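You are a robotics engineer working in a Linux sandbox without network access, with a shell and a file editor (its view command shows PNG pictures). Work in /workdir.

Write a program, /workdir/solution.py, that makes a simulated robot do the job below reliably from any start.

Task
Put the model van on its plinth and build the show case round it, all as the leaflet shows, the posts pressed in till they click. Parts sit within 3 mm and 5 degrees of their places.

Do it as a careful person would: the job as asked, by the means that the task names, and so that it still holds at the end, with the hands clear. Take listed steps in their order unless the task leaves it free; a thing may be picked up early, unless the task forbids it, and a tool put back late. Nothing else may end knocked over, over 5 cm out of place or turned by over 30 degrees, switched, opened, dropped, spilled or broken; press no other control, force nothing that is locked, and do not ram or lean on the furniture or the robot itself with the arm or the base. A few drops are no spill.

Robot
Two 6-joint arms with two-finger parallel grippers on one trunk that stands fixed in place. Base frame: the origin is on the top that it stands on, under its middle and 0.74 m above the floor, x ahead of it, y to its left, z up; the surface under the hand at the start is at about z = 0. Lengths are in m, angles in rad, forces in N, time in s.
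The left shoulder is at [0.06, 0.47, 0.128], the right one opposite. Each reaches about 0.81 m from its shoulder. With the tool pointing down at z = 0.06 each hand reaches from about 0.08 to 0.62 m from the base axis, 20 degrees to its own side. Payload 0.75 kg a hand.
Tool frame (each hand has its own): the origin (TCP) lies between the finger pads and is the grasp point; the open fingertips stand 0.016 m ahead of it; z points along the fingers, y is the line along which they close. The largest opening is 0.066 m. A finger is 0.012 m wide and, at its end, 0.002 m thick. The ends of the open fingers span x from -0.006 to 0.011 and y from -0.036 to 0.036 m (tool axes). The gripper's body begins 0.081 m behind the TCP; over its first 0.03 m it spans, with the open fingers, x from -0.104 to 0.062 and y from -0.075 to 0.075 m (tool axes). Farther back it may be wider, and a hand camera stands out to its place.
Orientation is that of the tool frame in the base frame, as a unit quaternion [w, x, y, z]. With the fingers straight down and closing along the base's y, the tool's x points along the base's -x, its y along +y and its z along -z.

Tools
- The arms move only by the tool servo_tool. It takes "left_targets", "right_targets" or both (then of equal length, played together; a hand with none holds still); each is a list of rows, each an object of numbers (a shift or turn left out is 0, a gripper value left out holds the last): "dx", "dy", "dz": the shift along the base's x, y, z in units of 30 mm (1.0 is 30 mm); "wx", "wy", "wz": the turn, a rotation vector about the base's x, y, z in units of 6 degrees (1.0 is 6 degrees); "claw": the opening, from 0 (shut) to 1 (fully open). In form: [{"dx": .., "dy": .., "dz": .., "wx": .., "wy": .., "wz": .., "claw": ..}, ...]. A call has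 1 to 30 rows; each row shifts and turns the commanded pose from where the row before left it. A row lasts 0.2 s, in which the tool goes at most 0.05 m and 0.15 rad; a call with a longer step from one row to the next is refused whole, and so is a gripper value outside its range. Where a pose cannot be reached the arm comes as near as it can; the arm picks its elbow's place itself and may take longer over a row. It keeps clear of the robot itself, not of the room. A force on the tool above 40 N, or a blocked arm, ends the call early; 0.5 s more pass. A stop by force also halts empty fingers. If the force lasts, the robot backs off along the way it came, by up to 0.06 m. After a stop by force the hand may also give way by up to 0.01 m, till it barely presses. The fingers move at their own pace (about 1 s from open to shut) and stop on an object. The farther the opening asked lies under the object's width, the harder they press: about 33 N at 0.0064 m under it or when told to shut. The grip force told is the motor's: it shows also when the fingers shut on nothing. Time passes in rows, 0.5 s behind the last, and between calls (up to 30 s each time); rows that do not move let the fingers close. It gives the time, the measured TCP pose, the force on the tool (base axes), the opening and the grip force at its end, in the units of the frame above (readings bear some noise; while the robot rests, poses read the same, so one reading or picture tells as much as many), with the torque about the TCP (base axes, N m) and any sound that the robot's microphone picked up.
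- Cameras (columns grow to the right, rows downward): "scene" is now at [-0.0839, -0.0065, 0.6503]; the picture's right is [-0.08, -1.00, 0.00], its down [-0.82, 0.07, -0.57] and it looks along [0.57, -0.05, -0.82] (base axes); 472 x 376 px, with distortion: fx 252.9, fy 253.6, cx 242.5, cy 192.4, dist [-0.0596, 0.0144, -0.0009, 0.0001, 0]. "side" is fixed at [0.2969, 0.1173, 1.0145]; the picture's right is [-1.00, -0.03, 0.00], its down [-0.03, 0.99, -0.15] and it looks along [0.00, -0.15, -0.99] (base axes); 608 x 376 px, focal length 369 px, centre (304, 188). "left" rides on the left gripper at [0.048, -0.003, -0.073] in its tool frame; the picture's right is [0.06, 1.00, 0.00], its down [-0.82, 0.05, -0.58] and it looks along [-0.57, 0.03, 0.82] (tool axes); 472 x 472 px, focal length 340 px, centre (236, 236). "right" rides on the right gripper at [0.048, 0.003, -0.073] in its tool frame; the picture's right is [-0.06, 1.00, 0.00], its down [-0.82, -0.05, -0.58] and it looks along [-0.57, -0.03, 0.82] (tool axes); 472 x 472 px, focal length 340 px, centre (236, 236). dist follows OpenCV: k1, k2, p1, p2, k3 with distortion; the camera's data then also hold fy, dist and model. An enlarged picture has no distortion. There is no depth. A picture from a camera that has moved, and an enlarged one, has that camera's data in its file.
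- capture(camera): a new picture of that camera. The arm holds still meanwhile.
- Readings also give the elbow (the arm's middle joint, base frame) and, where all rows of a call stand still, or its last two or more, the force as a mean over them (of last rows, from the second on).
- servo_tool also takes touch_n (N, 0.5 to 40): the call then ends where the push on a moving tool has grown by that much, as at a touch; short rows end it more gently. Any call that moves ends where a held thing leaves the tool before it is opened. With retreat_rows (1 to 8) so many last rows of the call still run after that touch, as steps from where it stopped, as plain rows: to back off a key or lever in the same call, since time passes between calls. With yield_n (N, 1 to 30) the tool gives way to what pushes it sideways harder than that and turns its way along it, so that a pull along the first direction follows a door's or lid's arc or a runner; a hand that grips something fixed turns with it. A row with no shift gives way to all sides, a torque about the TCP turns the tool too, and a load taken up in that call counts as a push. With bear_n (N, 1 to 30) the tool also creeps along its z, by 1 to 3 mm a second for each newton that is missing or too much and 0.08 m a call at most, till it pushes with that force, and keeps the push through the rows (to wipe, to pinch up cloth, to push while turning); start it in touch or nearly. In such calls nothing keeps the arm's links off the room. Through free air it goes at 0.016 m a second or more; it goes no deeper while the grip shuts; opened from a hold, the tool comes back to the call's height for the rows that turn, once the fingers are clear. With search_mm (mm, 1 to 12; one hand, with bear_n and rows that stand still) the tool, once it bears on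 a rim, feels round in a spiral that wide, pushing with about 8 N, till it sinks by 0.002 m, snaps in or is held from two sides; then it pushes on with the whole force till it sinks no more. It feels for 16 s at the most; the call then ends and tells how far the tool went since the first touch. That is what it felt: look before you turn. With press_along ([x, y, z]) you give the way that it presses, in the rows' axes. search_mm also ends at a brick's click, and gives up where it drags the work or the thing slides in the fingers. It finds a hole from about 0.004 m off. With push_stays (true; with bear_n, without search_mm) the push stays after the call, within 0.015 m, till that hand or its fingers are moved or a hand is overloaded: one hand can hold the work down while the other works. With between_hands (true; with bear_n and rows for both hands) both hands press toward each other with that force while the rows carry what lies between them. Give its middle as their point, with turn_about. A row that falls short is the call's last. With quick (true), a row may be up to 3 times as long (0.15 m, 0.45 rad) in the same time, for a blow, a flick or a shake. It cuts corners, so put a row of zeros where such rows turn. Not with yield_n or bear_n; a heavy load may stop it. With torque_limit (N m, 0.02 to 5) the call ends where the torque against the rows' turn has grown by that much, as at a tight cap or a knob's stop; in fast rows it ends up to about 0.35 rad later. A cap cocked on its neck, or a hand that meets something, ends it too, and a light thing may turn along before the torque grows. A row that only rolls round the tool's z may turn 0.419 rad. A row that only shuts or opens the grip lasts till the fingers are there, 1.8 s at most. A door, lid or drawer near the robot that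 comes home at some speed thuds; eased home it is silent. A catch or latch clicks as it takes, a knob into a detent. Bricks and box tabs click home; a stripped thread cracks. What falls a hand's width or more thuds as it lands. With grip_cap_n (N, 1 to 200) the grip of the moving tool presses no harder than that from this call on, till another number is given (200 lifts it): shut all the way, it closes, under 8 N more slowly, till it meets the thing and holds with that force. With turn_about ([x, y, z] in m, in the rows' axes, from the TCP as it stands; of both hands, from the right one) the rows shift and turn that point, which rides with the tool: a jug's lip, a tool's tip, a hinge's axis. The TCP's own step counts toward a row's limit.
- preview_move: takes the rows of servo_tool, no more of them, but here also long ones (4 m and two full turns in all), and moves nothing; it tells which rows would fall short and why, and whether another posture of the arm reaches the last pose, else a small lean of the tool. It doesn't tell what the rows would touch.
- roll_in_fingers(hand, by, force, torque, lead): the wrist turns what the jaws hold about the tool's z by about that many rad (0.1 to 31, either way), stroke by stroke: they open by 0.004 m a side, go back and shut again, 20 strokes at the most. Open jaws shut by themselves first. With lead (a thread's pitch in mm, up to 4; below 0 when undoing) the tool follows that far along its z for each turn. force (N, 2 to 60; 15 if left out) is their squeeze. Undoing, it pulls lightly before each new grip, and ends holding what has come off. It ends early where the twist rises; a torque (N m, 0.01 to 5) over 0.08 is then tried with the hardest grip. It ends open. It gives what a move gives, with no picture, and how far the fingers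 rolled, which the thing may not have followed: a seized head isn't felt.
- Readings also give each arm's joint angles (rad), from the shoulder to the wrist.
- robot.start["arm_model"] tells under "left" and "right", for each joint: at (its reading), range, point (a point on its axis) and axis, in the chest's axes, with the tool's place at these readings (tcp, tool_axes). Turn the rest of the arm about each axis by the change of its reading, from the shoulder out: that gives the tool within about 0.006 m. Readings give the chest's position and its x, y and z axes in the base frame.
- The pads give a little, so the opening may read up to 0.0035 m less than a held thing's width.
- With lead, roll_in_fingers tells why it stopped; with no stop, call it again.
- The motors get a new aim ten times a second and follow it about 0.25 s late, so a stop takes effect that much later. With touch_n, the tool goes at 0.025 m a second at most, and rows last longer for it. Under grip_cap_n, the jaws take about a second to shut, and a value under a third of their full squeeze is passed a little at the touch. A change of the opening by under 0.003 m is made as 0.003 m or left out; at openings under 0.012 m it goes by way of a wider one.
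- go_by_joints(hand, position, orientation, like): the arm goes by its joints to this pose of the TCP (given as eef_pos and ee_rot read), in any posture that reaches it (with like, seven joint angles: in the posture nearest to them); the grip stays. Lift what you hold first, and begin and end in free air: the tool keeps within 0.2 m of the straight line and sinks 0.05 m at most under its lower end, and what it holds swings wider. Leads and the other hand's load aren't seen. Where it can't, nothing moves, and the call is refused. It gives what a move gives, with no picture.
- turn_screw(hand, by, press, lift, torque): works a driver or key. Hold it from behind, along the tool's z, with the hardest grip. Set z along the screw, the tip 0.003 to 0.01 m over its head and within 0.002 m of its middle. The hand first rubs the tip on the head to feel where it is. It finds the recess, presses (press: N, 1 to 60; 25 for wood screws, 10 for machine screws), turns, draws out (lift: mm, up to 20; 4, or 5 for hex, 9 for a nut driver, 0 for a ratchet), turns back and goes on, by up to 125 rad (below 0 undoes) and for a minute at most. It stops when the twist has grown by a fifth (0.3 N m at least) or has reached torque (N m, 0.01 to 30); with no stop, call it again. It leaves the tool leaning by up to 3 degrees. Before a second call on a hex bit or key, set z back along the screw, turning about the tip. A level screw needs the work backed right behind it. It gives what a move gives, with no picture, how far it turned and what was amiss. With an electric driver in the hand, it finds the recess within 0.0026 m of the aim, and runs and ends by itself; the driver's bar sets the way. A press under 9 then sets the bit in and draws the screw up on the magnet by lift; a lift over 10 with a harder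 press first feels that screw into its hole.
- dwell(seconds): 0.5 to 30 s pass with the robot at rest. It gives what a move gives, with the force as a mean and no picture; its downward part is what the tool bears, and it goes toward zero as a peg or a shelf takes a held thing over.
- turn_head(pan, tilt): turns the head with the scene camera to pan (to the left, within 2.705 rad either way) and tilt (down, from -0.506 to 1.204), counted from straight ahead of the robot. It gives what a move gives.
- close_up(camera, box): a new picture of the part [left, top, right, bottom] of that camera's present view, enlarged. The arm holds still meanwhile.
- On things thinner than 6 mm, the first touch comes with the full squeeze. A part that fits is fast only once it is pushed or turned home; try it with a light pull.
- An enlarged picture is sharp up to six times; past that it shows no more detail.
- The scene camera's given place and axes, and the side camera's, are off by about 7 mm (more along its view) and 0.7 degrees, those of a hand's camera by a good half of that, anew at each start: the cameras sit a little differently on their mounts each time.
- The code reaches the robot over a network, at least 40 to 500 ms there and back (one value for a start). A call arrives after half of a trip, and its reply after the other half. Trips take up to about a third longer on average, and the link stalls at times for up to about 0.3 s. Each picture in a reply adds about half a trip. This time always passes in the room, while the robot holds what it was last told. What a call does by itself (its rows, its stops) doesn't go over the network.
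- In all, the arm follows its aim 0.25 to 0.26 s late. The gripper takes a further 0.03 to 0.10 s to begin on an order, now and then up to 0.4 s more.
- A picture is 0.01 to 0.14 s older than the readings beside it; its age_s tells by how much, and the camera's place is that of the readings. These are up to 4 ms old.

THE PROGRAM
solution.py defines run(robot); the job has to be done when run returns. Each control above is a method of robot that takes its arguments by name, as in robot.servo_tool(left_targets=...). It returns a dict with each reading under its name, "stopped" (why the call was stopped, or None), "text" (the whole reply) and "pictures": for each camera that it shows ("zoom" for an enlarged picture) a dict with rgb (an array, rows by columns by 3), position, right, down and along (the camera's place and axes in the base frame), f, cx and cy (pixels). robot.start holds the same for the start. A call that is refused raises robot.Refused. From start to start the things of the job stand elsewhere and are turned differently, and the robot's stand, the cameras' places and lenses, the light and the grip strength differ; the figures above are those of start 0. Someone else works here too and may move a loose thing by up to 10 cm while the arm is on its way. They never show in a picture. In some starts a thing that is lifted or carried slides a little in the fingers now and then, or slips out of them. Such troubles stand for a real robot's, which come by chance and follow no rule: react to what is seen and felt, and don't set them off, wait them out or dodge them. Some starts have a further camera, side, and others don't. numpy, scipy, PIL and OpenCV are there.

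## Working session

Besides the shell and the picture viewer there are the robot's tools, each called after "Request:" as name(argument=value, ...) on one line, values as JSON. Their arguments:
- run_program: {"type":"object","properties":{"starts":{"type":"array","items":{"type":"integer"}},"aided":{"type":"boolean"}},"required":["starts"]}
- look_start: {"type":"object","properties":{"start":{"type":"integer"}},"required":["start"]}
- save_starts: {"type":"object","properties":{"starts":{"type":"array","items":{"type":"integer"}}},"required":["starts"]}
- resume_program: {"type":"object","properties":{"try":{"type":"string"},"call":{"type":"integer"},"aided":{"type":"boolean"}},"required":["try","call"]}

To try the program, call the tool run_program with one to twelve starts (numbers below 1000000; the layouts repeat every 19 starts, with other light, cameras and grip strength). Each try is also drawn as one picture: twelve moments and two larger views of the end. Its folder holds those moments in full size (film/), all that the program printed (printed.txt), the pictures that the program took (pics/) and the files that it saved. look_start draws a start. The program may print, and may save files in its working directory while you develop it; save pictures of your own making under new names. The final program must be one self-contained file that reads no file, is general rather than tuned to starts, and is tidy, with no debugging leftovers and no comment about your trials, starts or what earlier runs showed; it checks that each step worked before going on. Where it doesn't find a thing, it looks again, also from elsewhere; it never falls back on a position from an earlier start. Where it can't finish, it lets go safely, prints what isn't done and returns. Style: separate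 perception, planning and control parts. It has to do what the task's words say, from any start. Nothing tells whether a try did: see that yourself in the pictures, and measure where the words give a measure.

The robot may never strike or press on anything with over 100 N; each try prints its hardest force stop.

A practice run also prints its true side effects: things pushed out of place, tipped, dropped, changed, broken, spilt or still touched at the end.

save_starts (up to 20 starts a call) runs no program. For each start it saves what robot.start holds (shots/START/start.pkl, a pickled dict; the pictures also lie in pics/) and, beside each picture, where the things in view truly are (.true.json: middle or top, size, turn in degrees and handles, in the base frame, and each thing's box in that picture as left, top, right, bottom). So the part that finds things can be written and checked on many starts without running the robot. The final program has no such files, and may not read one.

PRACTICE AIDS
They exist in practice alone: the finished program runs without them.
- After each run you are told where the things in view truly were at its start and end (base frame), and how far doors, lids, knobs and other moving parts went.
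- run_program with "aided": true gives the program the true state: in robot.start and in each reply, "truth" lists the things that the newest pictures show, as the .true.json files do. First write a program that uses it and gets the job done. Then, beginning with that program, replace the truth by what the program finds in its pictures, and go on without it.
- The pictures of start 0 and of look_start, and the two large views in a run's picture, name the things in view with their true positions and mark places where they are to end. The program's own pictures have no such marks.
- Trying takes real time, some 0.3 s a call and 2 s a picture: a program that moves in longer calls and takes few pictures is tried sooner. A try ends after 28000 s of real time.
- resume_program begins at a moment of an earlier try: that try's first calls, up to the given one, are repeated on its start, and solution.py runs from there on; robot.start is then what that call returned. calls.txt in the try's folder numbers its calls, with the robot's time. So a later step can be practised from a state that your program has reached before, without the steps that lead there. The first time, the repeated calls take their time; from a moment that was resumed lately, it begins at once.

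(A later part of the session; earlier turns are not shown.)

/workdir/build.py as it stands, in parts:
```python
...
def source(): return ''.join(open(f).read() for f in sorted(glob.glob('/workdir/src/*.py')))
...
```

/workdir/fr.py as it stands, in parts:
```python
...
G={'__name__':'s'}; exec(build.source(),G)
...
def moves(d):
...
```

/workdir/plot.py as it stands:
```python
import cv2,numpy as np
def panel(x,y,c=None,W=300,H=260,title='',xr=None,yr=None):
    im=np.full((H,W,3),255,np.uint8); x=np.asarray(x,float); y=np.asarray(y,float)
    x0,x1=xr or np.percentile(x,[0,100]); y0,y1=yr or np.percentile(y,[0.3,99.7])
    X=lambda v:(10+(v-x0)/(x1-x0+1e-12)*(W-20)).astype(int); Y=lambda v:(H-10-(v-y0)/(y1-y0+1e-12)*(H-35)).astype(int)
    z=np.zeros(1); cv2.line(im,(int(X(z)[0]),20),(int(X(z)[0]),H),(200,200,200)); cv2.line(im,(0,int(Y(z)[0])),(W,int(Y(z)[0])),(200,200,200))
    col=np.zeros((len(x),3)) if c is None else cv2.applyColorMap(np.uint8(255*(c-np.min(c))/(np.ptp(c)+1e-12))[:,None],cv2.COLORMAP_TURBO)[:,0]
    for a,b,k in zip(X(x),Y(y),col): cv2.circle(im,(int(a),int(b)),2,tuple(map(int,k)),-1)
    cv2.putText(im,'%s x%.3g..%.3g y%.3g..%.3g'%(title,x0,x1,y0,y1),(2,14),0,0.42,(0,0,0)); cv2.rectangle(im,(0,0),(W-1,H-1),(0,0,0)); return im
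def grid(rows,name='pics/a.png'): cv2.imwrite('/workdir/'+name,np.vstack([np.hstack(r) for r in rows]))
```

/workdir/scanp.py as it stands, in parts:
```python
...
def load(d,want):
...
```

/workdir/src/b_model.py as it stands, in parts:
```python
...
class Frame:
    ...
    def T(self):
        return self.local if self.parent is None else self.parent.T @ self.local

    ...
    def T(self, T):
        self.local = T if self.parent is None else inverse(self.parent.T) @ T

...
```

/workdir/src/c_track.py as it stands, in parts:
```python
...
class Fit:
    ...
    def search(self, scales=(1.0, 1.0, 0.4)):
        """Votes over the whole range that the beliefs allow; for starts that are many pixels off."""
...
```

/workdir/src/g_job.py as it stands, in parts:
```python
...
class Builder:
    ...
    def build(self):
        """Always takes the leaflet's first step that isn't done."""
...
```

```bash
cd /workdir && python - <<'EOF'
from fr import *
import re
np.set_printoptions(precision=1)
for d in ('021_start5','021_start8','021_start1'):
    f=open(f'runs/{d}/rec.pkl','rb'); start=pickle.load(f); K={s:G['Kinematics'](start['arm_model'][s],np.array(start['chest position'])) for s in('left','right')}
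    hist=[]
    while True:
        try: name,a,r=pickle.load(f)
        except EOFError: break
        if name!='servo_tool': continue
        s='left' if 'left_targets' in a else 'right'
        w,x,y,z=r[f'{s}_ee_rot']; T=G['pose'](r[f'{s}_eef_pos'],G['Rotation'].from_quat([x,y,z,w]).as_matrix())
        arm=T[:3,3]-K[s].lengths[2]*T[:3,2]-K[s].shoulder; F=np.array(r[f'{s}_wrist_force']); M=np.array(r[f'{s}_torque'])
        push=np.cross(arm,G['UP'])@(np.cross(arm,F)+M)/(arm[:2]@arm[:2])
        hist.append('%.0f/%.0f'%(F[2],push))
        if 'snap' in r['text']: print(d,s,*hist[-16:],M)
EOF
```

```text
021_start5 right 12/9 10/9 12/11 13/15 3/5 4/9 4/10 8/13 13/13 20/15 18/17 18/19 20/23 23/25 25/27 22/29 [ 0.2 -0.1  0. ]
021_start5 right 11/7 11/8 16/11 6/8 11/9 8/12 10/14 13/17 14/18 16/21 20/21 25/24 27/25 27/27 31/29 29/31 [-0.1 -0.1  0. ]
021_start5 left 4/8 5/11 16/12 5/0 2/1 3/4 10/6 9/7 13/10 10/13 16/14 15/18 17/21 17/22 22/22 30/25 [ 0.2  0.2 -0. ]
021_start5 left 6/4 8/7 14/9 8/6 5/10 9/9 9/11 12/14 16/15 18/15 22/17 19/21 22/24 23/28 28/28 27/30 [ 0.1 -0.1 -0.1]
021_start8 right 4/2 0/4 4/3 12/6 14/8 3/6 6/7 4/10 9/12 9/13 13/14 13/17 20/18 20/20 22/23 26/23 [-0.3  0.3 -0.1]
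021_start8 right 3/3 5/4 5/3 4/2 3/3 3/4 3/4 4/2 8/6 12/7 8/8 8/6 9/8 10/11 14/13 14/16 [-0.1  0.2 -0. ]
021_start8 left 3/-7 2/-8 -2/-3 -1/2 2/3 4/3 -4/3 4/2 3/-1 4/0 8/2 10/4 11/5 5/10 8/12 11/13 [0.1 0.1 0. ]
021_start8 left 4/1 5/2 9/6 7/10 9/13 14/13 2/4 2/6 3/8 8/9 9/13 16/14 16/16 16/17 23/18 20/20 [-0.1 -0.1  0. ]
021_start1 right 2/3 4/3 5/4 5/4 5/3 4/3 4/3 4/3 11/7 12/10 5/7 9/10 6/10 11/11 16/13 16/15 [-0.1  0.2 -0.1]
021_start1 right 4/3 5/4 4/2 4/2 5/4 10/7 15/10 16/11 11/6 8/8 7/10 10/14 19/14 17/18 22/18 17/15 [ 0.   0.1 -0.1]
021_start1 left 1/3 -0/4 6/3 2/4 5/3 5/4 7/5 14/8 13/10 7/7 7/9 15/12 13/13 12/16 13/18 16/20 [-0.1 -0.3  0. ]
021_start1 left 5/2 5/3 9/7 13/9 5/6 7/7 10/9 10/11 9/13 16/14 20/15 18/19 17/22 20/23 26/25 28/26 [ 0.3  0.1 -0. ]
```

```bash
cd /workdir && python - <<'EOF'
from fr import *
import glob
np.set_printoptions(precision=1)
for d in sorted(glob.glob('runs/02*')):
    M=moves(d[5:]); out=[]
    for s in('left','right'):
        v=[]
        for m in M:
            if m['s']==s and m['rows']==1 and m['op']>0.001 and m['q1'][1]-m['q0'][1]>0.003:
                q=m['q1']; lever=0.3*np.sin(q[1])+0.3*np.sin(q[1]+q[2])
                v.append(m['t1'][1]/lever)
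        out.append((len(v),np.percentile(v,[10,50,80,90,97])))
    print(d,out)
EOF
python -c "
import pickle,build,numpy as np
G={'__name__':'s'}; exec(build.source(),G); s=pickle.load(open('shots/0/start.pkl','rb')); print(G['Kinematics'](s['arm_model']['left'],np.array(s['chest position'])).lengths)"
```

```text
runs/020_start0 [(21, array([3. , 3.6, 4.1, 4.4, 5. ])), (16, array([2. , 2.5, 3.6, 4. , 5.9]))]
runs/020_start1 [(35, array([2.9, 3.6, 4.1, 4.2, 4.6])), (29, array([2.6, 3.6, 4.2, 4.5, 6. ]))]
runs/020_start3 [(47, array([3. , 3.8, 4.1, 4.6, 5.1])), (60, array([2.8, 3.7, 4.5, 6. , 7.1]))]
runs/020_start4 [(57, array([2.1, 3.4, 4. , 4.1, 4.4])), (47, array([2.6, 3.6, 4.2, 4.3, 4.5]))]
runs/021_start0 [(75, array([2.4, 3.4, 4.1, 4.2, 4.7])), (48, array([2.9, 3.6, 4.1, 4.3, 4.9]))]
runs/021_start1 [(61, array([2.8, 3.3, 4. , 4.4, 4.7])), (51, array([2.2, 3.5, 4.1, 4.5, 5.3]))]
runs/021_start5 [(46, array([2.7, 3.4, 4. , 4.2, 4.5])), (48, array([2.8, 3.7, 4.4, 5. , 8.6]))]
runs/021_start8 [(42, array([2.8, 3.8, 4.3, 4.6, 9.2])), (54, array([2.8, 3.5, 4. , 4.2, 4.4]))]
(0.3058904542479219, 0.29997218204360215, 0.19972929179266619)
```

```bash
cd /workdir && grep -l "left the tool" runs/*/o.txt; grep -B8 -A6 "left the tool" runs/019_start6/o.txt | sed -E 's/\[[.0-9 /]{30,}\]//' | cut -c1-200
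```

```text
runs/019_start6/o.txt
 c745 l n1 cmd[-1 0 -2.7 0.1 0.2 -0.3] did[-1 -0.1 -3 0.4 0.1 -0.1] F[1 -1 6] op39.9 
 c746 l n1 cmd[-0.2 0 -2 -0.2 0.1 -0.1] did[-1 0.1 -1.8 -0.3 0.1 -0.3] F[1 -2 6] op39.9 
 c747 l n1 cmd[0.6 -0.1 -2 0 0 0.1] did[-0.4 -0.4 -2.5 0.1 0.2 -0.1] F[-1 0 5] op39.9 
 c748 l n1 cmd[0.9 0.2 -2 -0.1 -0.2 0.1] did[1.5 -1 -1.8 -0.2 -0.4 0] F[0 -1 5] op39.9 
 c749 l n2 cmd[0 0 0 0 0 0] did[0.4 0.3 -0.9 0.1 -0.3 0.1] F[1 0 4] op17.7 
 c750 l n3 cmd[0.9 0.5 28.3 0 -0.2 0.2] did[-2.9 4.7 18 1.7 0.9 -0.3] F[0 -1 -10] op17.7 
 c751 l n2 cmd[2.8 -4.6 10.2 -1.7 -0.8 0.3] did[2 -4.2 10.1 -1.8 -0.8 0.4] F[0 -1 -10] op17.7 
== saved picked at call 751
 !! servo_tool t=883 stopped in row 8 (left hand): the held thing left the tool; the commanded pose is now the measured one ['heard: thud']
 c752 l n21 cmd[89.4 -266.4 68.8 1.1 -0.8 -49.6] did[7.3 -22 105.9 -1 -0.1 -2.9] F[1 1 -2] op0.0 off[-85.3 242.9 58.7 -1 0.7 48.5]
#73 look t=883 False  l[0.2 -0.3 -0.5 -0.1 0 0] pl[0.9 3 -1.5] part[0 0 0 0 0 0] off[-84.9 242.7 58.3 -1.1 0.7 48.6]
TROUBLE in put the lid is lost from sight
TROUBLE in install the lid is lost from sight
RECOVER
 c756 l n2 cmd[0 0 0 0 0 0] did[-0.3 0.4 0.5 0 -0.1 0] F[2 -4 2] op39.9 
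```

```bash
cd /workdir && ls runs; for d in runs/02*; do grep -H -B1 -A8 "TROUBLE in pick" $d/o.txt | grep -E "find|PICK" | head -3 | cut -c1-170; done; python - <<'EOF'
import re,glob,numpy as np
for d in sorted(glob.glob('/workdir/runs/0*/o.txt')):
    tag='';n=0
    for l in open(d):
        if l.startswith('PICK'): tag=' '.join(l.split()[1:3]); n=0
        m=re.search(r'^(#\d+) look t=\d+ (\w+).* part\[([^\]]*)\]$',l.strip())
        if m and tag:
            n+=1; p=np.array(m.group(3).split(),float)
            if n<=2 and (m.group(2)=='False' or np.abs(p).max()>4): print(d[14:25],m.group(1),tag,m.group(2),p)
EOF
```

```text
002_start1
003_start0
004_start0
005_start0
006_start0
007_start0
008_start0
009_start1
009_start2
009_start5
010_start1
011_start0
012_start0
013_start6
014_start6
015_start6
016_start6
017_start6
018_start6
019_start6
020_start0
020_start1
020_start3
020_start4
021_start0
021_start1
021_start5
021_start8
019_start6/ #47 short pane True [-0.5 -7.2 -0.3  0.   0.  -0.4]
020_start1/ #61 long pane True [ 0.  -4.9  8.  -6.8  0.  -0.1]
021_start0/ #66 short pane True [-0.7  4.  -0.4  4.5  0.5 -0.3]
021_start1/ #76 short pane True [-0.4  0.   7.1 -7.8  0.3 -0.1]
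021_start5/ #9 van left True [-5.4 -0.7 -0.4  1.6  2.6 -0.1]
021_start5/ #95 long pane False [ 0.  0.  0.  0.  0. -0.]
021_start5/ #101 long pane False [0. 0. 0. 0. 0. 0.]
021_start5/ #107 long pane False [0. 0. 0. 0. 0. 0.]
021_start5/ #113 long pane False [0. 0. 0. 0. 0. 0.]
021_start5/ #119 long pane False [0. 0. 0. 0. 0. 0.]
021_start5/ #125 long pane False [0. 0. 0. 0. 0. 0.]
021_start5/ #131 long pane False [0. 0. 0. 0. 0. 0.]
021_start8/ #95 long pane False [0. 0. 0. 0. 0. 0.]
021_start8/ #101 long pane False [0. 0. 0. 0. 0. 0.]
021_start8/ #107 long pane False [0. 0. 0. 0. 0. 0.]
021_start8/ #113 long pane False [0. 0. 0. 0. 0. 0.]
021_start8/ #119 long pane False [0. 0. 0. 0. 0. 0.]
021_start8/ #125 long pane False [0. 0. 0. 0. 0. 0.]
021_start8/ #131 long pane False [0. 0. 0. 0. 0. 0.]
```

```bash
cd /workdir && python - <<'EOF'
from fr import *
from plot import *
import glob
np.set_printoptions(precision=2)
M=[m for d in sorted(glob.glob('runs/02*')) for m in moves(d[5:]) if not m['stop'] and not m['claw'] and m['rows']<=6]
q=np.array([m['q1'] for m in M]); dq=np.array([m['q1']-m['q0'] for m in M]); dc=np.array([m['c1']-m['c0'] for m in M]); t0=np.array([m['t0'] for m in M]); t1=np.array([m['t1'] for m in M])
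lever=0.306*np.sin(q[:,1])+0.3*np.sin(q[:,1]+q[:,2]); lev2=0.3*np.sin(q[:,1]+q[:,2]); free=np.array([m['op']>0.001 for m in M])
rows=[[],[],[]]
for j in range(6):
    big=(np.abs(dq[:,j])>0.012)&free
    rows[0].append(panel((lever if j!=2 else lev2)[big],t1[big,j],np.sign(dq[big,j]),title=f'tau{j}'))
    for sg in (1,-1):
        k=big&(np.sign(dq[:,j])==sg); A=np.c_[np.ones(k.sum()),(lever if j!=2 else lev2)[k]]
        print(j,sg,k.sum(),np.linalg.lstsq(A,t1[k,j],rcond=None)[0],'mean',t1[k,j].mean().round(2),'sd',t1[k,j].std().round(2))
    k=big&(np.abs(dq[:,j])<0.15)
    rows[1].append(panel((t1-t0)[k,j],(dc-dq)[k,j]*1e3,q[k,2],title=f'lag{j}'))
    x=(t1-t0)[k,j]; y=(dc-dq)[k,j]; c=np.linalg.lstsq(np.c_[x,dq[k,j]],y,rcond=None)[0]; print('   k',1/c[0],'slope',c[1],'res',np.std(y-np.c_[x,dq[k,j]]@c)*1e3,'of',np.std(y)*1e3)
grid(rows[:2])
EOF
```

```text
0 1 35 [ 0.18 -0.14] mean 0.13 sd 0.26
0 -1 39 [-0.16  0.05] mean -0.14 sd 0.27
   k -1273.3793645877365 slope 0.028553261666884388 res 3.5930412553568174 of 3.8443312875688744
1 1 223 [0.11 3.31] mean 1.43 sd 0.54
1 -1 202 [-1.37 -4.11] mean -3.22 sd 1.12
   k 181.30518780827032 slope 0.006522208176022466 res 7.112667227537752 of 12.080185888414684
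2 1 512 [ 2.45 -4.56] mean 1.14 sd 0.54
2 -1 321 [-3.93  8.31] mean -1.55 sd 0.49
   k 233.5492995064881 slope -0.07501269117608815 res 10.16649237772797 of 11.038276153140659
3 1 136 [ 0.13 -0.06] mean 0.1 sd 0.05
3 -1 120 [-0.12  0.05] mean -0.1 sd 0.04
   k 73.48345579381656 slope 0.056846577635763736 res 8.594210782652661 of 9.240964600959712
4 1 273 [ 0.29 -0.08] mean 0.25 sd 0.1
4 -1 713 [-0.24 -0.08] mean -0.27 sd 0.11
   k 105.08012673526984 slope -0.0240486760328649 res 6.391037263248433 of 6.709734900765251
5 1 208 [-0.08  0.12] mean -0.03 sd 0.05
5 -1 197 [ 0.07 -0.13] mean 0.02 sd 0.05
   k 60.86178530975101 slope 0.044160975471369185 res 8.671981767724127 of 8.815697844680034
```

View /workdir/pics/a.png

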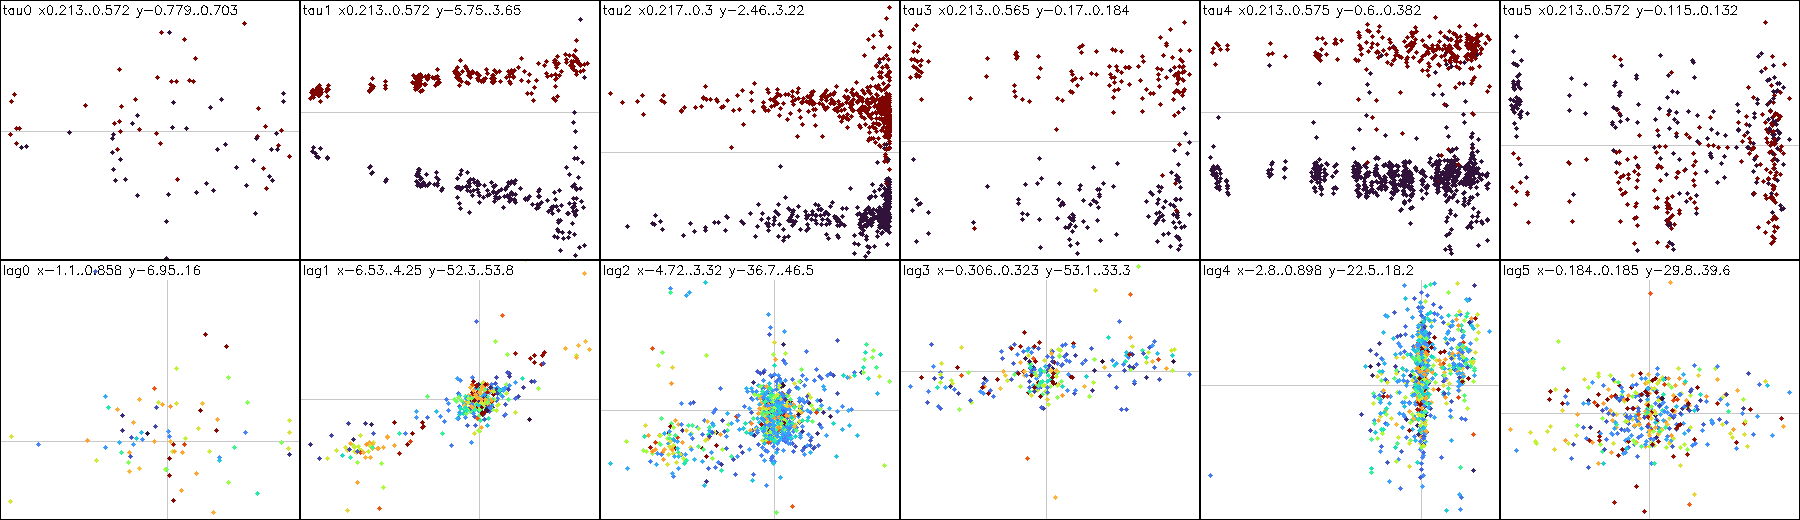

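```bash
cd /workdir && ls && wc -l src/*.py && cat src/a_geom.py src/b_model.py
```

```text
__pycache__
bp.py
build.py
cal_arm.py
cal_b.py
cal_b2.py
cal_f.py
cal_lid.py
cal_step.py
cal_van.py
calib.py
cams.pkl
cams2.pkl
dbg.py
dev.py
ed.py
exp_head.py
fr.py
lk
lk.py
mont.py
mt.py
nom.py
old
ov_van.py
pics
plan3.py
plm.sh
plot.py
pr.py
rec.py
rect.py
replay.py
res.sh
rp
rp19
runs
scanp.py
scanq.py
shapes_dev.py
shots
slips.py
sm.sh
solution.py
src
src_v19
start0
summ.py
t1.py
t2.py
t3.py
t_kin.py
tq.py
x1.py
x2.py
x3.py
  154 src/a_geom.py
  292 src/b_model.py
  317 src/c_track.py
  388 src/d_see.py
  189 src/e_plan.py
  150 src/f_arm.py
  230 src/g_job.py
 1720 total
"""Puts the model van on its plinth and builds the show case round it.

Parts of this file:
  geometry    poses and the arms' kinematics
  models      shapes of the kit's parts and of the hand
  perception  fits those shapes to the edges in the pictures
  planning    picks hand, grasp and route for each part
  control     moves the arms and carries out the leaflet's steps

World poses are 4 x 4 matrices in the board's frame: the origin lies on the table under the
plinth's middle, x points away from the name plate, y to the left, z up.
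"""
import collections
import contextlib
import itertools
import math
import re
from typing import NamedTuple

import cv2
import numpy as np
from scipy.ndimage import gaussian_filter1d, maximum_filter1d
from scipy.spatial import ConvexHull
from scipy.spatial.transform import Rotation

MM = 1e-3
DEG = np.pi / 180
UP = np.array([0.0, 0.0, 1.0])


# ======================================================================================
# Geometry
# ======================================================================================

def turn(vector):
    return cv2.Rodrigues(np.asarray(vector, float))[0]


def about_y(angle):
    c, s = math.cos(angle), math.sin(angle)
    return np.array([[c, 0, s], [0, 1, 0], [-s, 0, c]])


def about_z(angle):
    c, s = math.cos(angle), math.sin(angle)
    return np.array([[c, -s, 0], [s, c, 0], [0, 0, 1]])


def turn_vector(rot):
    return Rotation.from_matrix(rot).as_rotvec()


def pose(position=(0, 0, 0), rot=None):
    T = np.eye(4)
    T[:3, 3] = position
    if rot is not None:
        T[:3, :3] = rot
    return T


def flat_pose(x, y, z, yaw=0.0):
    return pose((x, y, z), about_z(yaw))


def inverse(T):
    return pose(-T[:3, :3].T @ T[:3, 3], T[:3, :3].T)


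def apply(T, points):
    return np.asarray(points, float) @ T[:3, :3].T + T[:3, 3]


def shifted(T, shift):
    return pose(T[:3, 3] + shift, T[:3, :3])


def raised(T, height):
    return shifted(T, (0, 0, height))


def nudged(T, step):
    """T shifted by step[:3] and turned about its own origin by step[3:], in the outer axes."""
    return pose(T[:3, 3] + step[:3], turn(step[3:]) @ T[:3, :3])


def gap(goal, T):
    """The step that nudges T to goal."""
    return np.r_[goal[:3, 3] - T[:3, 3], turn_vector(goal[:3, :3] @ T[:3, :3].T)]


def local_step(step):
    return pose(step[:3], turn(step[3:]))


def cross_matrix(v):
    return np.array([[0, -v[2], v[1]], [v[2], 0, -v[0]], [-v[1], v[0], 0]])


def nearest_rotation(matrix):
    u, _, vt = np.linalg.svd(matrix)
    return u @ vt


def yaw_of(T):
    return np.arctan2(T[1, 0] - T[0, 1], T[0, 0] + T[1, 1])


def lean_of(T):
    return np.arccos(np.clip(T[2, 2], -1, 1))


def norm(v):
    return float(np.linalg.norm(v))


def spread(shift, angle):
    """Six standard deviations, from a shift's and a turn's (one number or three each)."""
    return np.r_[np.broadcast_to(shift, 3), np.broadcast_to(angle, 3)].astype(float)


class Kinematics:
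    """An arm in the base frame. Its joints: waist, shoulder, elbow, forearm roll, wrist bend, wrist roll."""

    def __init__(self, model, chest):
        self.shoulder, elbow, wrist = (np.array(model["point"])[k] + chest for k in (1, 3, 5))
        self.lengths = norm(elbow - self.shoulder), norm(wrist - elbow), norm(model["tcp"] + chest - wrist)

    def chain(self, q):
        """The frames of upper arm, forearm and tool, each with its z along the link."""
        upper = pose(self.shoulder, about_z(q[0]) @ about_y(q[1]))
        fore = upper @ pose((0, 0, self.lengths[0]), about_y(q[2]) @ about_z(q[3]))
        wrist = fore @ pose((0, 0, self.lengths[1]), about_y(q[4]) @ about_z(q[5]))
        return upper, fore, wrist @ pose((0, 0, self.lengths[2]))

    def forward(self, q):
        return self.chain(q)[2]

    def jacobian(self, q):
        upper, fore, tool = self.chain(q)
        wrist = apply(fore, (0, 0, self.lengths[1]))
        points = np.array([self.shoulder, self.shoulder, fore[:3, 3], wrist, wrist, wrist])
        axes = np.array([UP, upper[:3, 1], upper[:3, 1], fore[:3, 2], fore[:3, 1], tool[:3, 2]])
        return np.vstack([np.cross(axes, tool[:3, 3] - points).T, axes.T])

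    def solve(self, tool):
        """The joint angles with the elbow up; out of reach, those of the stretched arm."""
        upper, fore, hand = self.lengths
        x, y, z = tool[:3, 3] - hand * tool[:3, 2] - self.shoulder
        elbow = math.acos(max(-1, min(1, (x * x + y * y + z * z - upper ** 2 - fore ** 2) / (2 * upper * fore))))
        shoulder = math.atan2(math.hypot(x, y), z) - math.atan2(fore * math.sin(elbow), upper + fore * math.cos(elbow))
        waist = math.atan2(y, x)
        rest = (about_z(waist) @ about_y(shoulder + elbow)).T @ tool[:3, :3]
        return np.array([waist, shoulder, elbow, math.atan2(rest[1, 2], rest[0, 2]),
                         math.acos(max(-1, min(1, rest[2, 2]))), math.atan2(rest[2, 1], -rest[2, 0])])


# ======================================================================================
# Models
# ======================================================================================

MATERIALS = {
    "room": (190, 165, 125), "mat": (150, 185, 220), "rim": (70, 55, 35), "paper": (215, 215, 210),
    "walnut": (112, 78, 58), "walnut side": (55, 45, 42), "hole": (45, 30, 22),
    "beech": (205, 168, 115), "beech side": (115, 92, 55), "post": (24, 27, 32), "finger": (48, 46, 43),
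    "frame": (76, 80, 72), "frame side": (34, 38, 34), "teal": (32, 105, 100), "cream": (225, 217, 203),
    "tyre": (22, 22, 24), "hub": (160, 175, 190), "brass": (140, 98, 18), "glass": (120, 145, 150),
    "hidden": (0, 0, 0),
}
MATERIAL = {name: k for k, name in enumerate(MATERIALS)}
COLOURS = np.array(list(MATERIALS.values()), float)


def edge_tables():
    """For each pair of materials: the direction of the change in colour, and how far to trust it."""
    change = COLOURS[None] - COLOURS[:, None]
    grey = change.mean(2, keepdims=True)
    contrast = grey + 2.5 * (change - grey)
    contrast /= np.linalg.norm(contrast, axis=2, keepdims=True) + 1e-9
    trust = (np.linalg.norm(change, axis=2) > 45).astype(float)
    for first, second, value in (
            ("room", "beech", 0), ("room", "beech side", 0), ("room", "cream", 0), ("paper", "mat", 0),
            ("walnut side", "mat", 0.15), ("beech side", "mat", 0.15), ("walnut side", "walnut", 0),
            ("rim", "room", 0.1), ("hole", "walnut", 0.3), ("frame", "post", 0.3), ("frame", "tyre", 0.3),
            ("frame", "frame side", 0.3), ("frame", "walnut side", 0), ("frame", "teal", 0.3),
            ("frame side", "walnut", 0.5), ("glass", "mat", 0), ("hidden", None, 0)):
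        rows, columns = MATERIAL[first], slice(None) if second is None else MATERIAL[second]
        trust[rows, columns] = trust[columns, rows] = value
    return contrast, trust


CONTRAST, EDGE_TRUST = edge_tables()


class Solid:
    """A convex solid round some corners (mm); side is the material of the faces that don't look up."""

    def __init__(self, corners, material, side=None, traced=True):
        self.corners = np.asarray(corners, float) * MM
        hull = ConvexHull(self.corners)
        planes, face = np.unique(np.round(hull.equations, 6) + 0.0, axis=0, return_inverse=True)
        self.normals, self.offsets = planes[:, :3], -planes[:, 3]
        self.materials = MATERIAL[material], MATERIAL[side or material]
        pairs = {tuple(sorted(np.delete(simplex, k))) for i, simplex in enumerate(hull.simplices) for k in range(3)
                 if face[i] != face[hull.neighbors[i, k]]}
        self.lines = self.corners[np.array(sorted(pairs))] if traced and material != "hidden" else np.zeros((0, 2, 3))


class Shape:
    """Solids for looking at, lines to trace besides their edges, and eight-cornered blocks to keep clear of."""

    def __init__(self, solids, bulk=None, lines=()):
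        self.solids = solids
        self.lines = np.concatenate([solid.lines for solid in solids] + [np.reshape(lines, (-1, 2, 3)) * MM])
        self.bulk = np.array([solid.corners for solid in solids]) if bulk is None else np.array(bulk, float) * MM
        corners = self.bulk.reshape(-1, 3)
        self.middle = (corners.min(0) + corners.max(0)) / 2


class Frame:
    """A pose that may ride on another frame."""

    def __init__(self, T, parent=None):
        self.parent, self.local = parent, np.array(T)

    @property
    def T(self):
        return self.local if self.parent is None else self.parent.T @ self.local

    @T.setter
    def T(self, T):
        self.local = T if self.parent is None else inverse(self.parent.T) @ T

    def rides_on(self, frame):
        return self is frame or (self.parent is not None and self.parent.rides_on(frame))

    def attach(self, parent):
        T, self.parent = self.T, parent
        self.T = T


class Body(Frame):
    def __init__(self, name, shape, T, parent=None):
        super().__init__(T, parent)
        self.name, self.shape = name, shape

    def bulk(self, T=None):
        return apply(self.T if T is None else T, self.shape.bulk)

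    def corners(self, T=None):
        return self.bulk(T).reshape(-1, 3)

    def middle(self):
        return apply(self.T, self.shape.middle)


def block(xs, ys, zs):
    return np.array(list(itertools.product(xs, ys, zs)), float)


def slab(x, y, half_x, half_y, zs):
    return block((x - half_x, x + half_x), (y - half_y, y + half_y), zs)


def rounded(half_x, rear, front, z, radius):
    """The corners of a level rectangle with rounded corners."""
    return [(side * (half_x - a), y, z) for side in (-1, 1)
            for a, b in ((0, radius), (0.3 * radius, 0.3 * radius), (radius, 0)) for y in (rear + b, front - b)]


def circle(radius, count):
    return [(radius * math.cos(a), radius * math.sin(a)) for a in np.arange(count) * 2 * np.pi / count]


# The kit's measures, in millimetres.
MAT_TOP, PLINTH_TOP, RACK_FLOOR, SOCKET_FLOOR, CASE_TOP = 8, 28, 9, 18, 89
SOCKETS = ((45, -80), (-45, -80), (45, 80), (-45, 80))
POST_RACK = ((90, 161), (90, 211), (90, 261), (90, 311))
LONG_RACKS, SHORT_RACKS = ((30, -236), (115, -236)), ((-58, -178), (-58, -300))
LONG_HALF, SHORT_HALF, PANE_HEIGHT, POST_HEIGHT = 75.4, 40.4, 60.4, 72


def board_shape():
    racks = [slab(90, 236, 13.95, 91.9, (MAT_TOP, 19))]
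    racks += [slab(x, y, 8.92, half + 6.45, (MAT_TOP, 21))
              for places, half in ((LONG_RACKS, LONG_HALF), (SHORT_RACKS, SHORT_HALF)) for x, y in places]
    return Shape([Solid(slab(20, 0, 144.8, 369.7, (0, MAT_TOP)), "mat", "rim")]
                 + [Solid(rack, "beech", "beech side") for rack in racks])


def plinth_shape():
    body = slab(0, 0, 58.9, 93.9, (MAT_TOP, PLINTH_TOP))
    holes = [Solid(slab(x, y, 7.55, 7.55, (PLINTH_TOP - 1, PLINTH_TOP + 0.002)), "hole") for x, y in SOCKETS]
    return Shape([Solid(body, "walnut", "walnut side")] + holes, [body])


def leaflet_shape():
    sheet = [(x + behind, y, z) for x, z in ((0, 1), (152, 264)) for y in (-210, 210) for behind in (0, 2)]
    return Shape([Solid(sheet, "paper")])


def post_shape():
    """A foot, and on it a core with four ribs; the grooves between them widen at the top."""
    ribs = [np.vstack([block((2 * a, 6.88 * a), (2 * b, 6.88 * b), (11, POST_HEIGHT - 4)),
                       block((3.25 * a, 6.88 * a), (3.25 * b, 6.88 * b), (POST_HEIGHT,))])
            for a in (-1, 1) for b in (-1, 1)]
    trunk = [slab(0, 0, 6.88, 6.88, (0, 11)), slab(0, 0, 3.25, 3.25, (11, POST_HEIGHT))]
    return Shape([Solid(corners, "post") for corners in trunk + ribs], [slab(0, 0, 7, 7, (0, POST_HEIGHT))])


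def pane_shape(half):
    """The dark frame that runs round inside the glass."""
    bars = (((-half, half), (1.5, 4)), ((-half, half), (57.1, 59.5)),
            ((-half, 4.4 - half), (1.5, 59.5)), ((half - 4.4, half), (1.5, 59.5)))
    return Shape([Solid(block((-1.6, 1.6), ys, zs), "frame", "frame side") for ys, zs in bars],
                 [slab(0, 0, 1.5, half, (0, PANE_HEIGHT))])


def lid_shape():
    frame = slab(0, 0, 56.1, 91.1, (0, 9.5))
    knob = [(x, y, z) for radius, z in ((7.5, 9.5), (9.2, 27), (8.7, 29.5)) for x, y in circle(radius, 16)]
    return Shape([Solid(frame, "walnut", "walnut side"), Solid(slab(0, 0, 36.6, 71.6, (8.5, 9.502)), "glass"),
                  Solid(knob, "brass")], [frame, slab(0, 0, 9, 9, (9.5, 30))])


def van_shape():
    """The van with its bonnet toward y and its origin on the ground between the wheels."""
    body = rounded(22.9, -59.2, 57.7, 7.7, 2) + rounded(22.9, -59.2, 57.7, 23.3, 2) + rounded(22.9, -59.2, 49.2, 28, 2)
    cabin = rounded(21.5, -58.4, 28.1, 28, 3) + rounded(21.5, -55.6, 20.1, 44.4, 3) + rounded(19.4, -53.5, 18, 46.5, 3)
    screen = [(x, y - inset, z) for x in (-17.6, 17.6) for y, z in ((28.12, 28), (21.24, 42.1)) for inset in (0, 1)]
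    solids = [Solid(body, "teal"), Solid(cabin, "cream"), Solid(screen, "tyre")]
    solids += [Solid(slab(0, y, 21, 2, (7, 12)), "hidden") for y in (-60, 59)]
    for side in (-1, 1):
        window = ((-5.1, 29.5), (22.4, 29.5), (-5.1, 41.5), (16.6, 41.5))
        solids.append(Solid([(side * x, y, z) for x in (20.5, 21.51) for y, z in window], "tyre"))
        for axle in (-35.1, 35.1):
            for radius, xs, material in ((9.1, (17, 23.95), "tyre"), (6.3, (23, 23.96), "hub")):
                solids.append(Solid([(side * x, axle + y, 9.3 + z) for x in xs for y, z in circle(radius, 12)], material))
    return Shape(solids, [block((-24, 24), (-62, 60), (0, 28)), block((-21.5, 21.5), (-58, 28), (28, 47))])


def finger_shape(side):
    """A finger in the hand's frame, with the hand shut."""
    tip = np.array([(7.9, 0, 14.4), (-2.04, 0, 14.4), (7.9, 1.7, 14.4), (-2.04, 1.7, 14.4)]) * (1, side, 1)
    base = np.array([(31.5, 6.6, -50), (-25.65, 6.6, -50), (20.35, 30.8, -50), (-14.5, 30.8, -50)]) * (1, side, 1)
    slant = base - tip
    return Shape([Solid(np.vstack([tip, tip + 1.27 * slant]), "finger", traced=False)],
                 lines=[tip[:2], (tip[1], tip[1] + 0.6 * slant[1]), (tip[2], tip[2] + 0.4 * slant[2])])


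def hidden_shape(*blocks):
    return Shape([Solid(corners, "hidden") for corners in blocks])


BOARD, PLINTH, LEAFLET = board_shape(), plinth_shape(), leaflet_shape()
FINGERS = {side: finger_shape(side) for side in (-1, 1)}
PALM = hidden_shape(block((-35, 35), (-75, 75), (-115, -81)), block((-104, -30), (-28, 28), (-135, -81)),
                    block((30, 62), (-22, 22), (-115, -78)), block((-40, 35), (-40, 40), (-235, -115)))
UPPER_ARM, FOREARM = hidden_shape(slab(-10, 0, 55, 45, (0, 330))), hidden_shape(slab(0, 0, 32, 42, (-30, 320)))


class Kind(NamedTuple):
    """A kind of part. It is gripped across its x, or at any of turns equal steps round its z."""
    name: str
    shape: Shape
    colours: tuple      # the materials to find it by, the most telling first
    likeness: int       # how many turns round z leave it the same
    turns: int
    width: float        # between the pads
    opening: float      # of the fingers round it
    grip_height: float
    grip_offsets: tuple
    depth: float        # how far it sinks into its place


VAN = Kind("van", van_shape(), ("teal", "cream"), 1, 2, 45 * MM, 62 * MM, 30 * MM, (-5 * MM,), 2 * MM)
POST = Kind("post", post_shape(), ("post",), 4, 4, 14 * MM, 32 * MM, 62 * MM, (0,), 10 * MM)
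LONG_PANE = Kind("long pane", pane_shape(LONG_HALF), ("frame",), 2, 2, 3 * MM, 20 * MM, 56 * MM, (0,), 61 * MM)
SHORT_PANE = Kind("short pane", pane_shape(SHORT_HALF), ("frame",), 2, 2, 3 * MM, 20 * MM, 56 * MM,
                  (0, -15 * MM, 15 * MM), 61 * MM)
LID = Kind("lid", lid_shape(), ("walnut", "brass"), 2, 24, 18 * MM, 40 * MM, 28 * MM, (0,), 4 * MM)


class Part(Body):
    def __init__(self, kind, T):
        super().__init__(kind.name, kind.shape, T)
        self.kind, self.installed, self.grip = kind, False, None

    def drift(self):
        """How far the part lies off its planned grip, in the hand's axes."""
        return gap(self.local @ self.grip, pose())

    def between_pads(self):
        """Its pose in the hand, had the pads set it straight between them."""
        return local_step(self.drift() * (1, 0, 1, 0, 1, 0)) @ inverse(self.grip)


def spot(x, y, z, yaw=0.0):
    return flat_pose(x * MM, y * MM, z * MM, yaw)


class Place(Frame):
    """Where the leaflet wants a part, on the plinth."""

    def __init__(self, name, kind, T, plinth):
        super().__init__(T, plinth)
        self.name, self.kind, self.part, self.clicked = name, kind, None, False

    def done(self):
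        return self.part is not None and (self.clicked or self.kind is not POST)


CORNERS = ("back right", "front right", "back left", "front left")
LEAFLET_ORDER = ([("van", VAN, spot(0, 1, PLINTH_TOP - 2))]
                 + [(f"{corner} post", POST, spot(x, y, SOCKET_FLOOR)) for corner, (x, y) in zip(CORNERS, SOCKETS)]
                 + [("back pane", LONG_PANE, spot(45, 0, PLINTH_TOP)),
                    ("left pane", SHORT_PANE, spot(0, 80, PLINTH_TOP, 90 * DEG)),
                    ("right pane", SHORT_PANE, spot(0, -80, PLINTH_TOP, 90 * DEG)),
                    ("front pane", LONG_PANE, spot(-45, 0, PLINTH_TOP)),
                    ("lid", LID, spot(0, 0, CASE_TOP - 4))])


class Bench:
    """What is believed to be where."""

    def __init__(self):
        self.board, self.plinth = Body("board", BOARD, pose()), Body("plinth", PLINTH, pose())
        self.fixtures = [self.board, self.plinth]
        self.parts = [Part(kind, spot(x, y, RACK_FLOOR)) for kind, places in (
            (POST, POST_RACK), (LONG_PANE, LONG_RACKS), (SHORT_PANE, SHORT_RACKS)) for x, y in places]
        self.places = [Place(*step, self.plinth) for step in LEAFLET_ORDER]

    def loose(self, kind):
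        return [part for part in self.parts if part.kind is kind and not part.installed]

    def next_place(self):
        return next((place for place in self.places if not place.done()), None)

    def bodies(self):
        return self.fixtures + self.parts

    def floor(self, point):
        """The height of the plinth, the mat or the table under a point."""
        for corners in (self.plinth.corners(), self.board.bulk()[0]):
            if (point[:2] > corners.min(0)[:2]).all() and (point[:2] < corners.max(0)[:2]).all():
                return corners[:, 2].max()
        return 0.0
```

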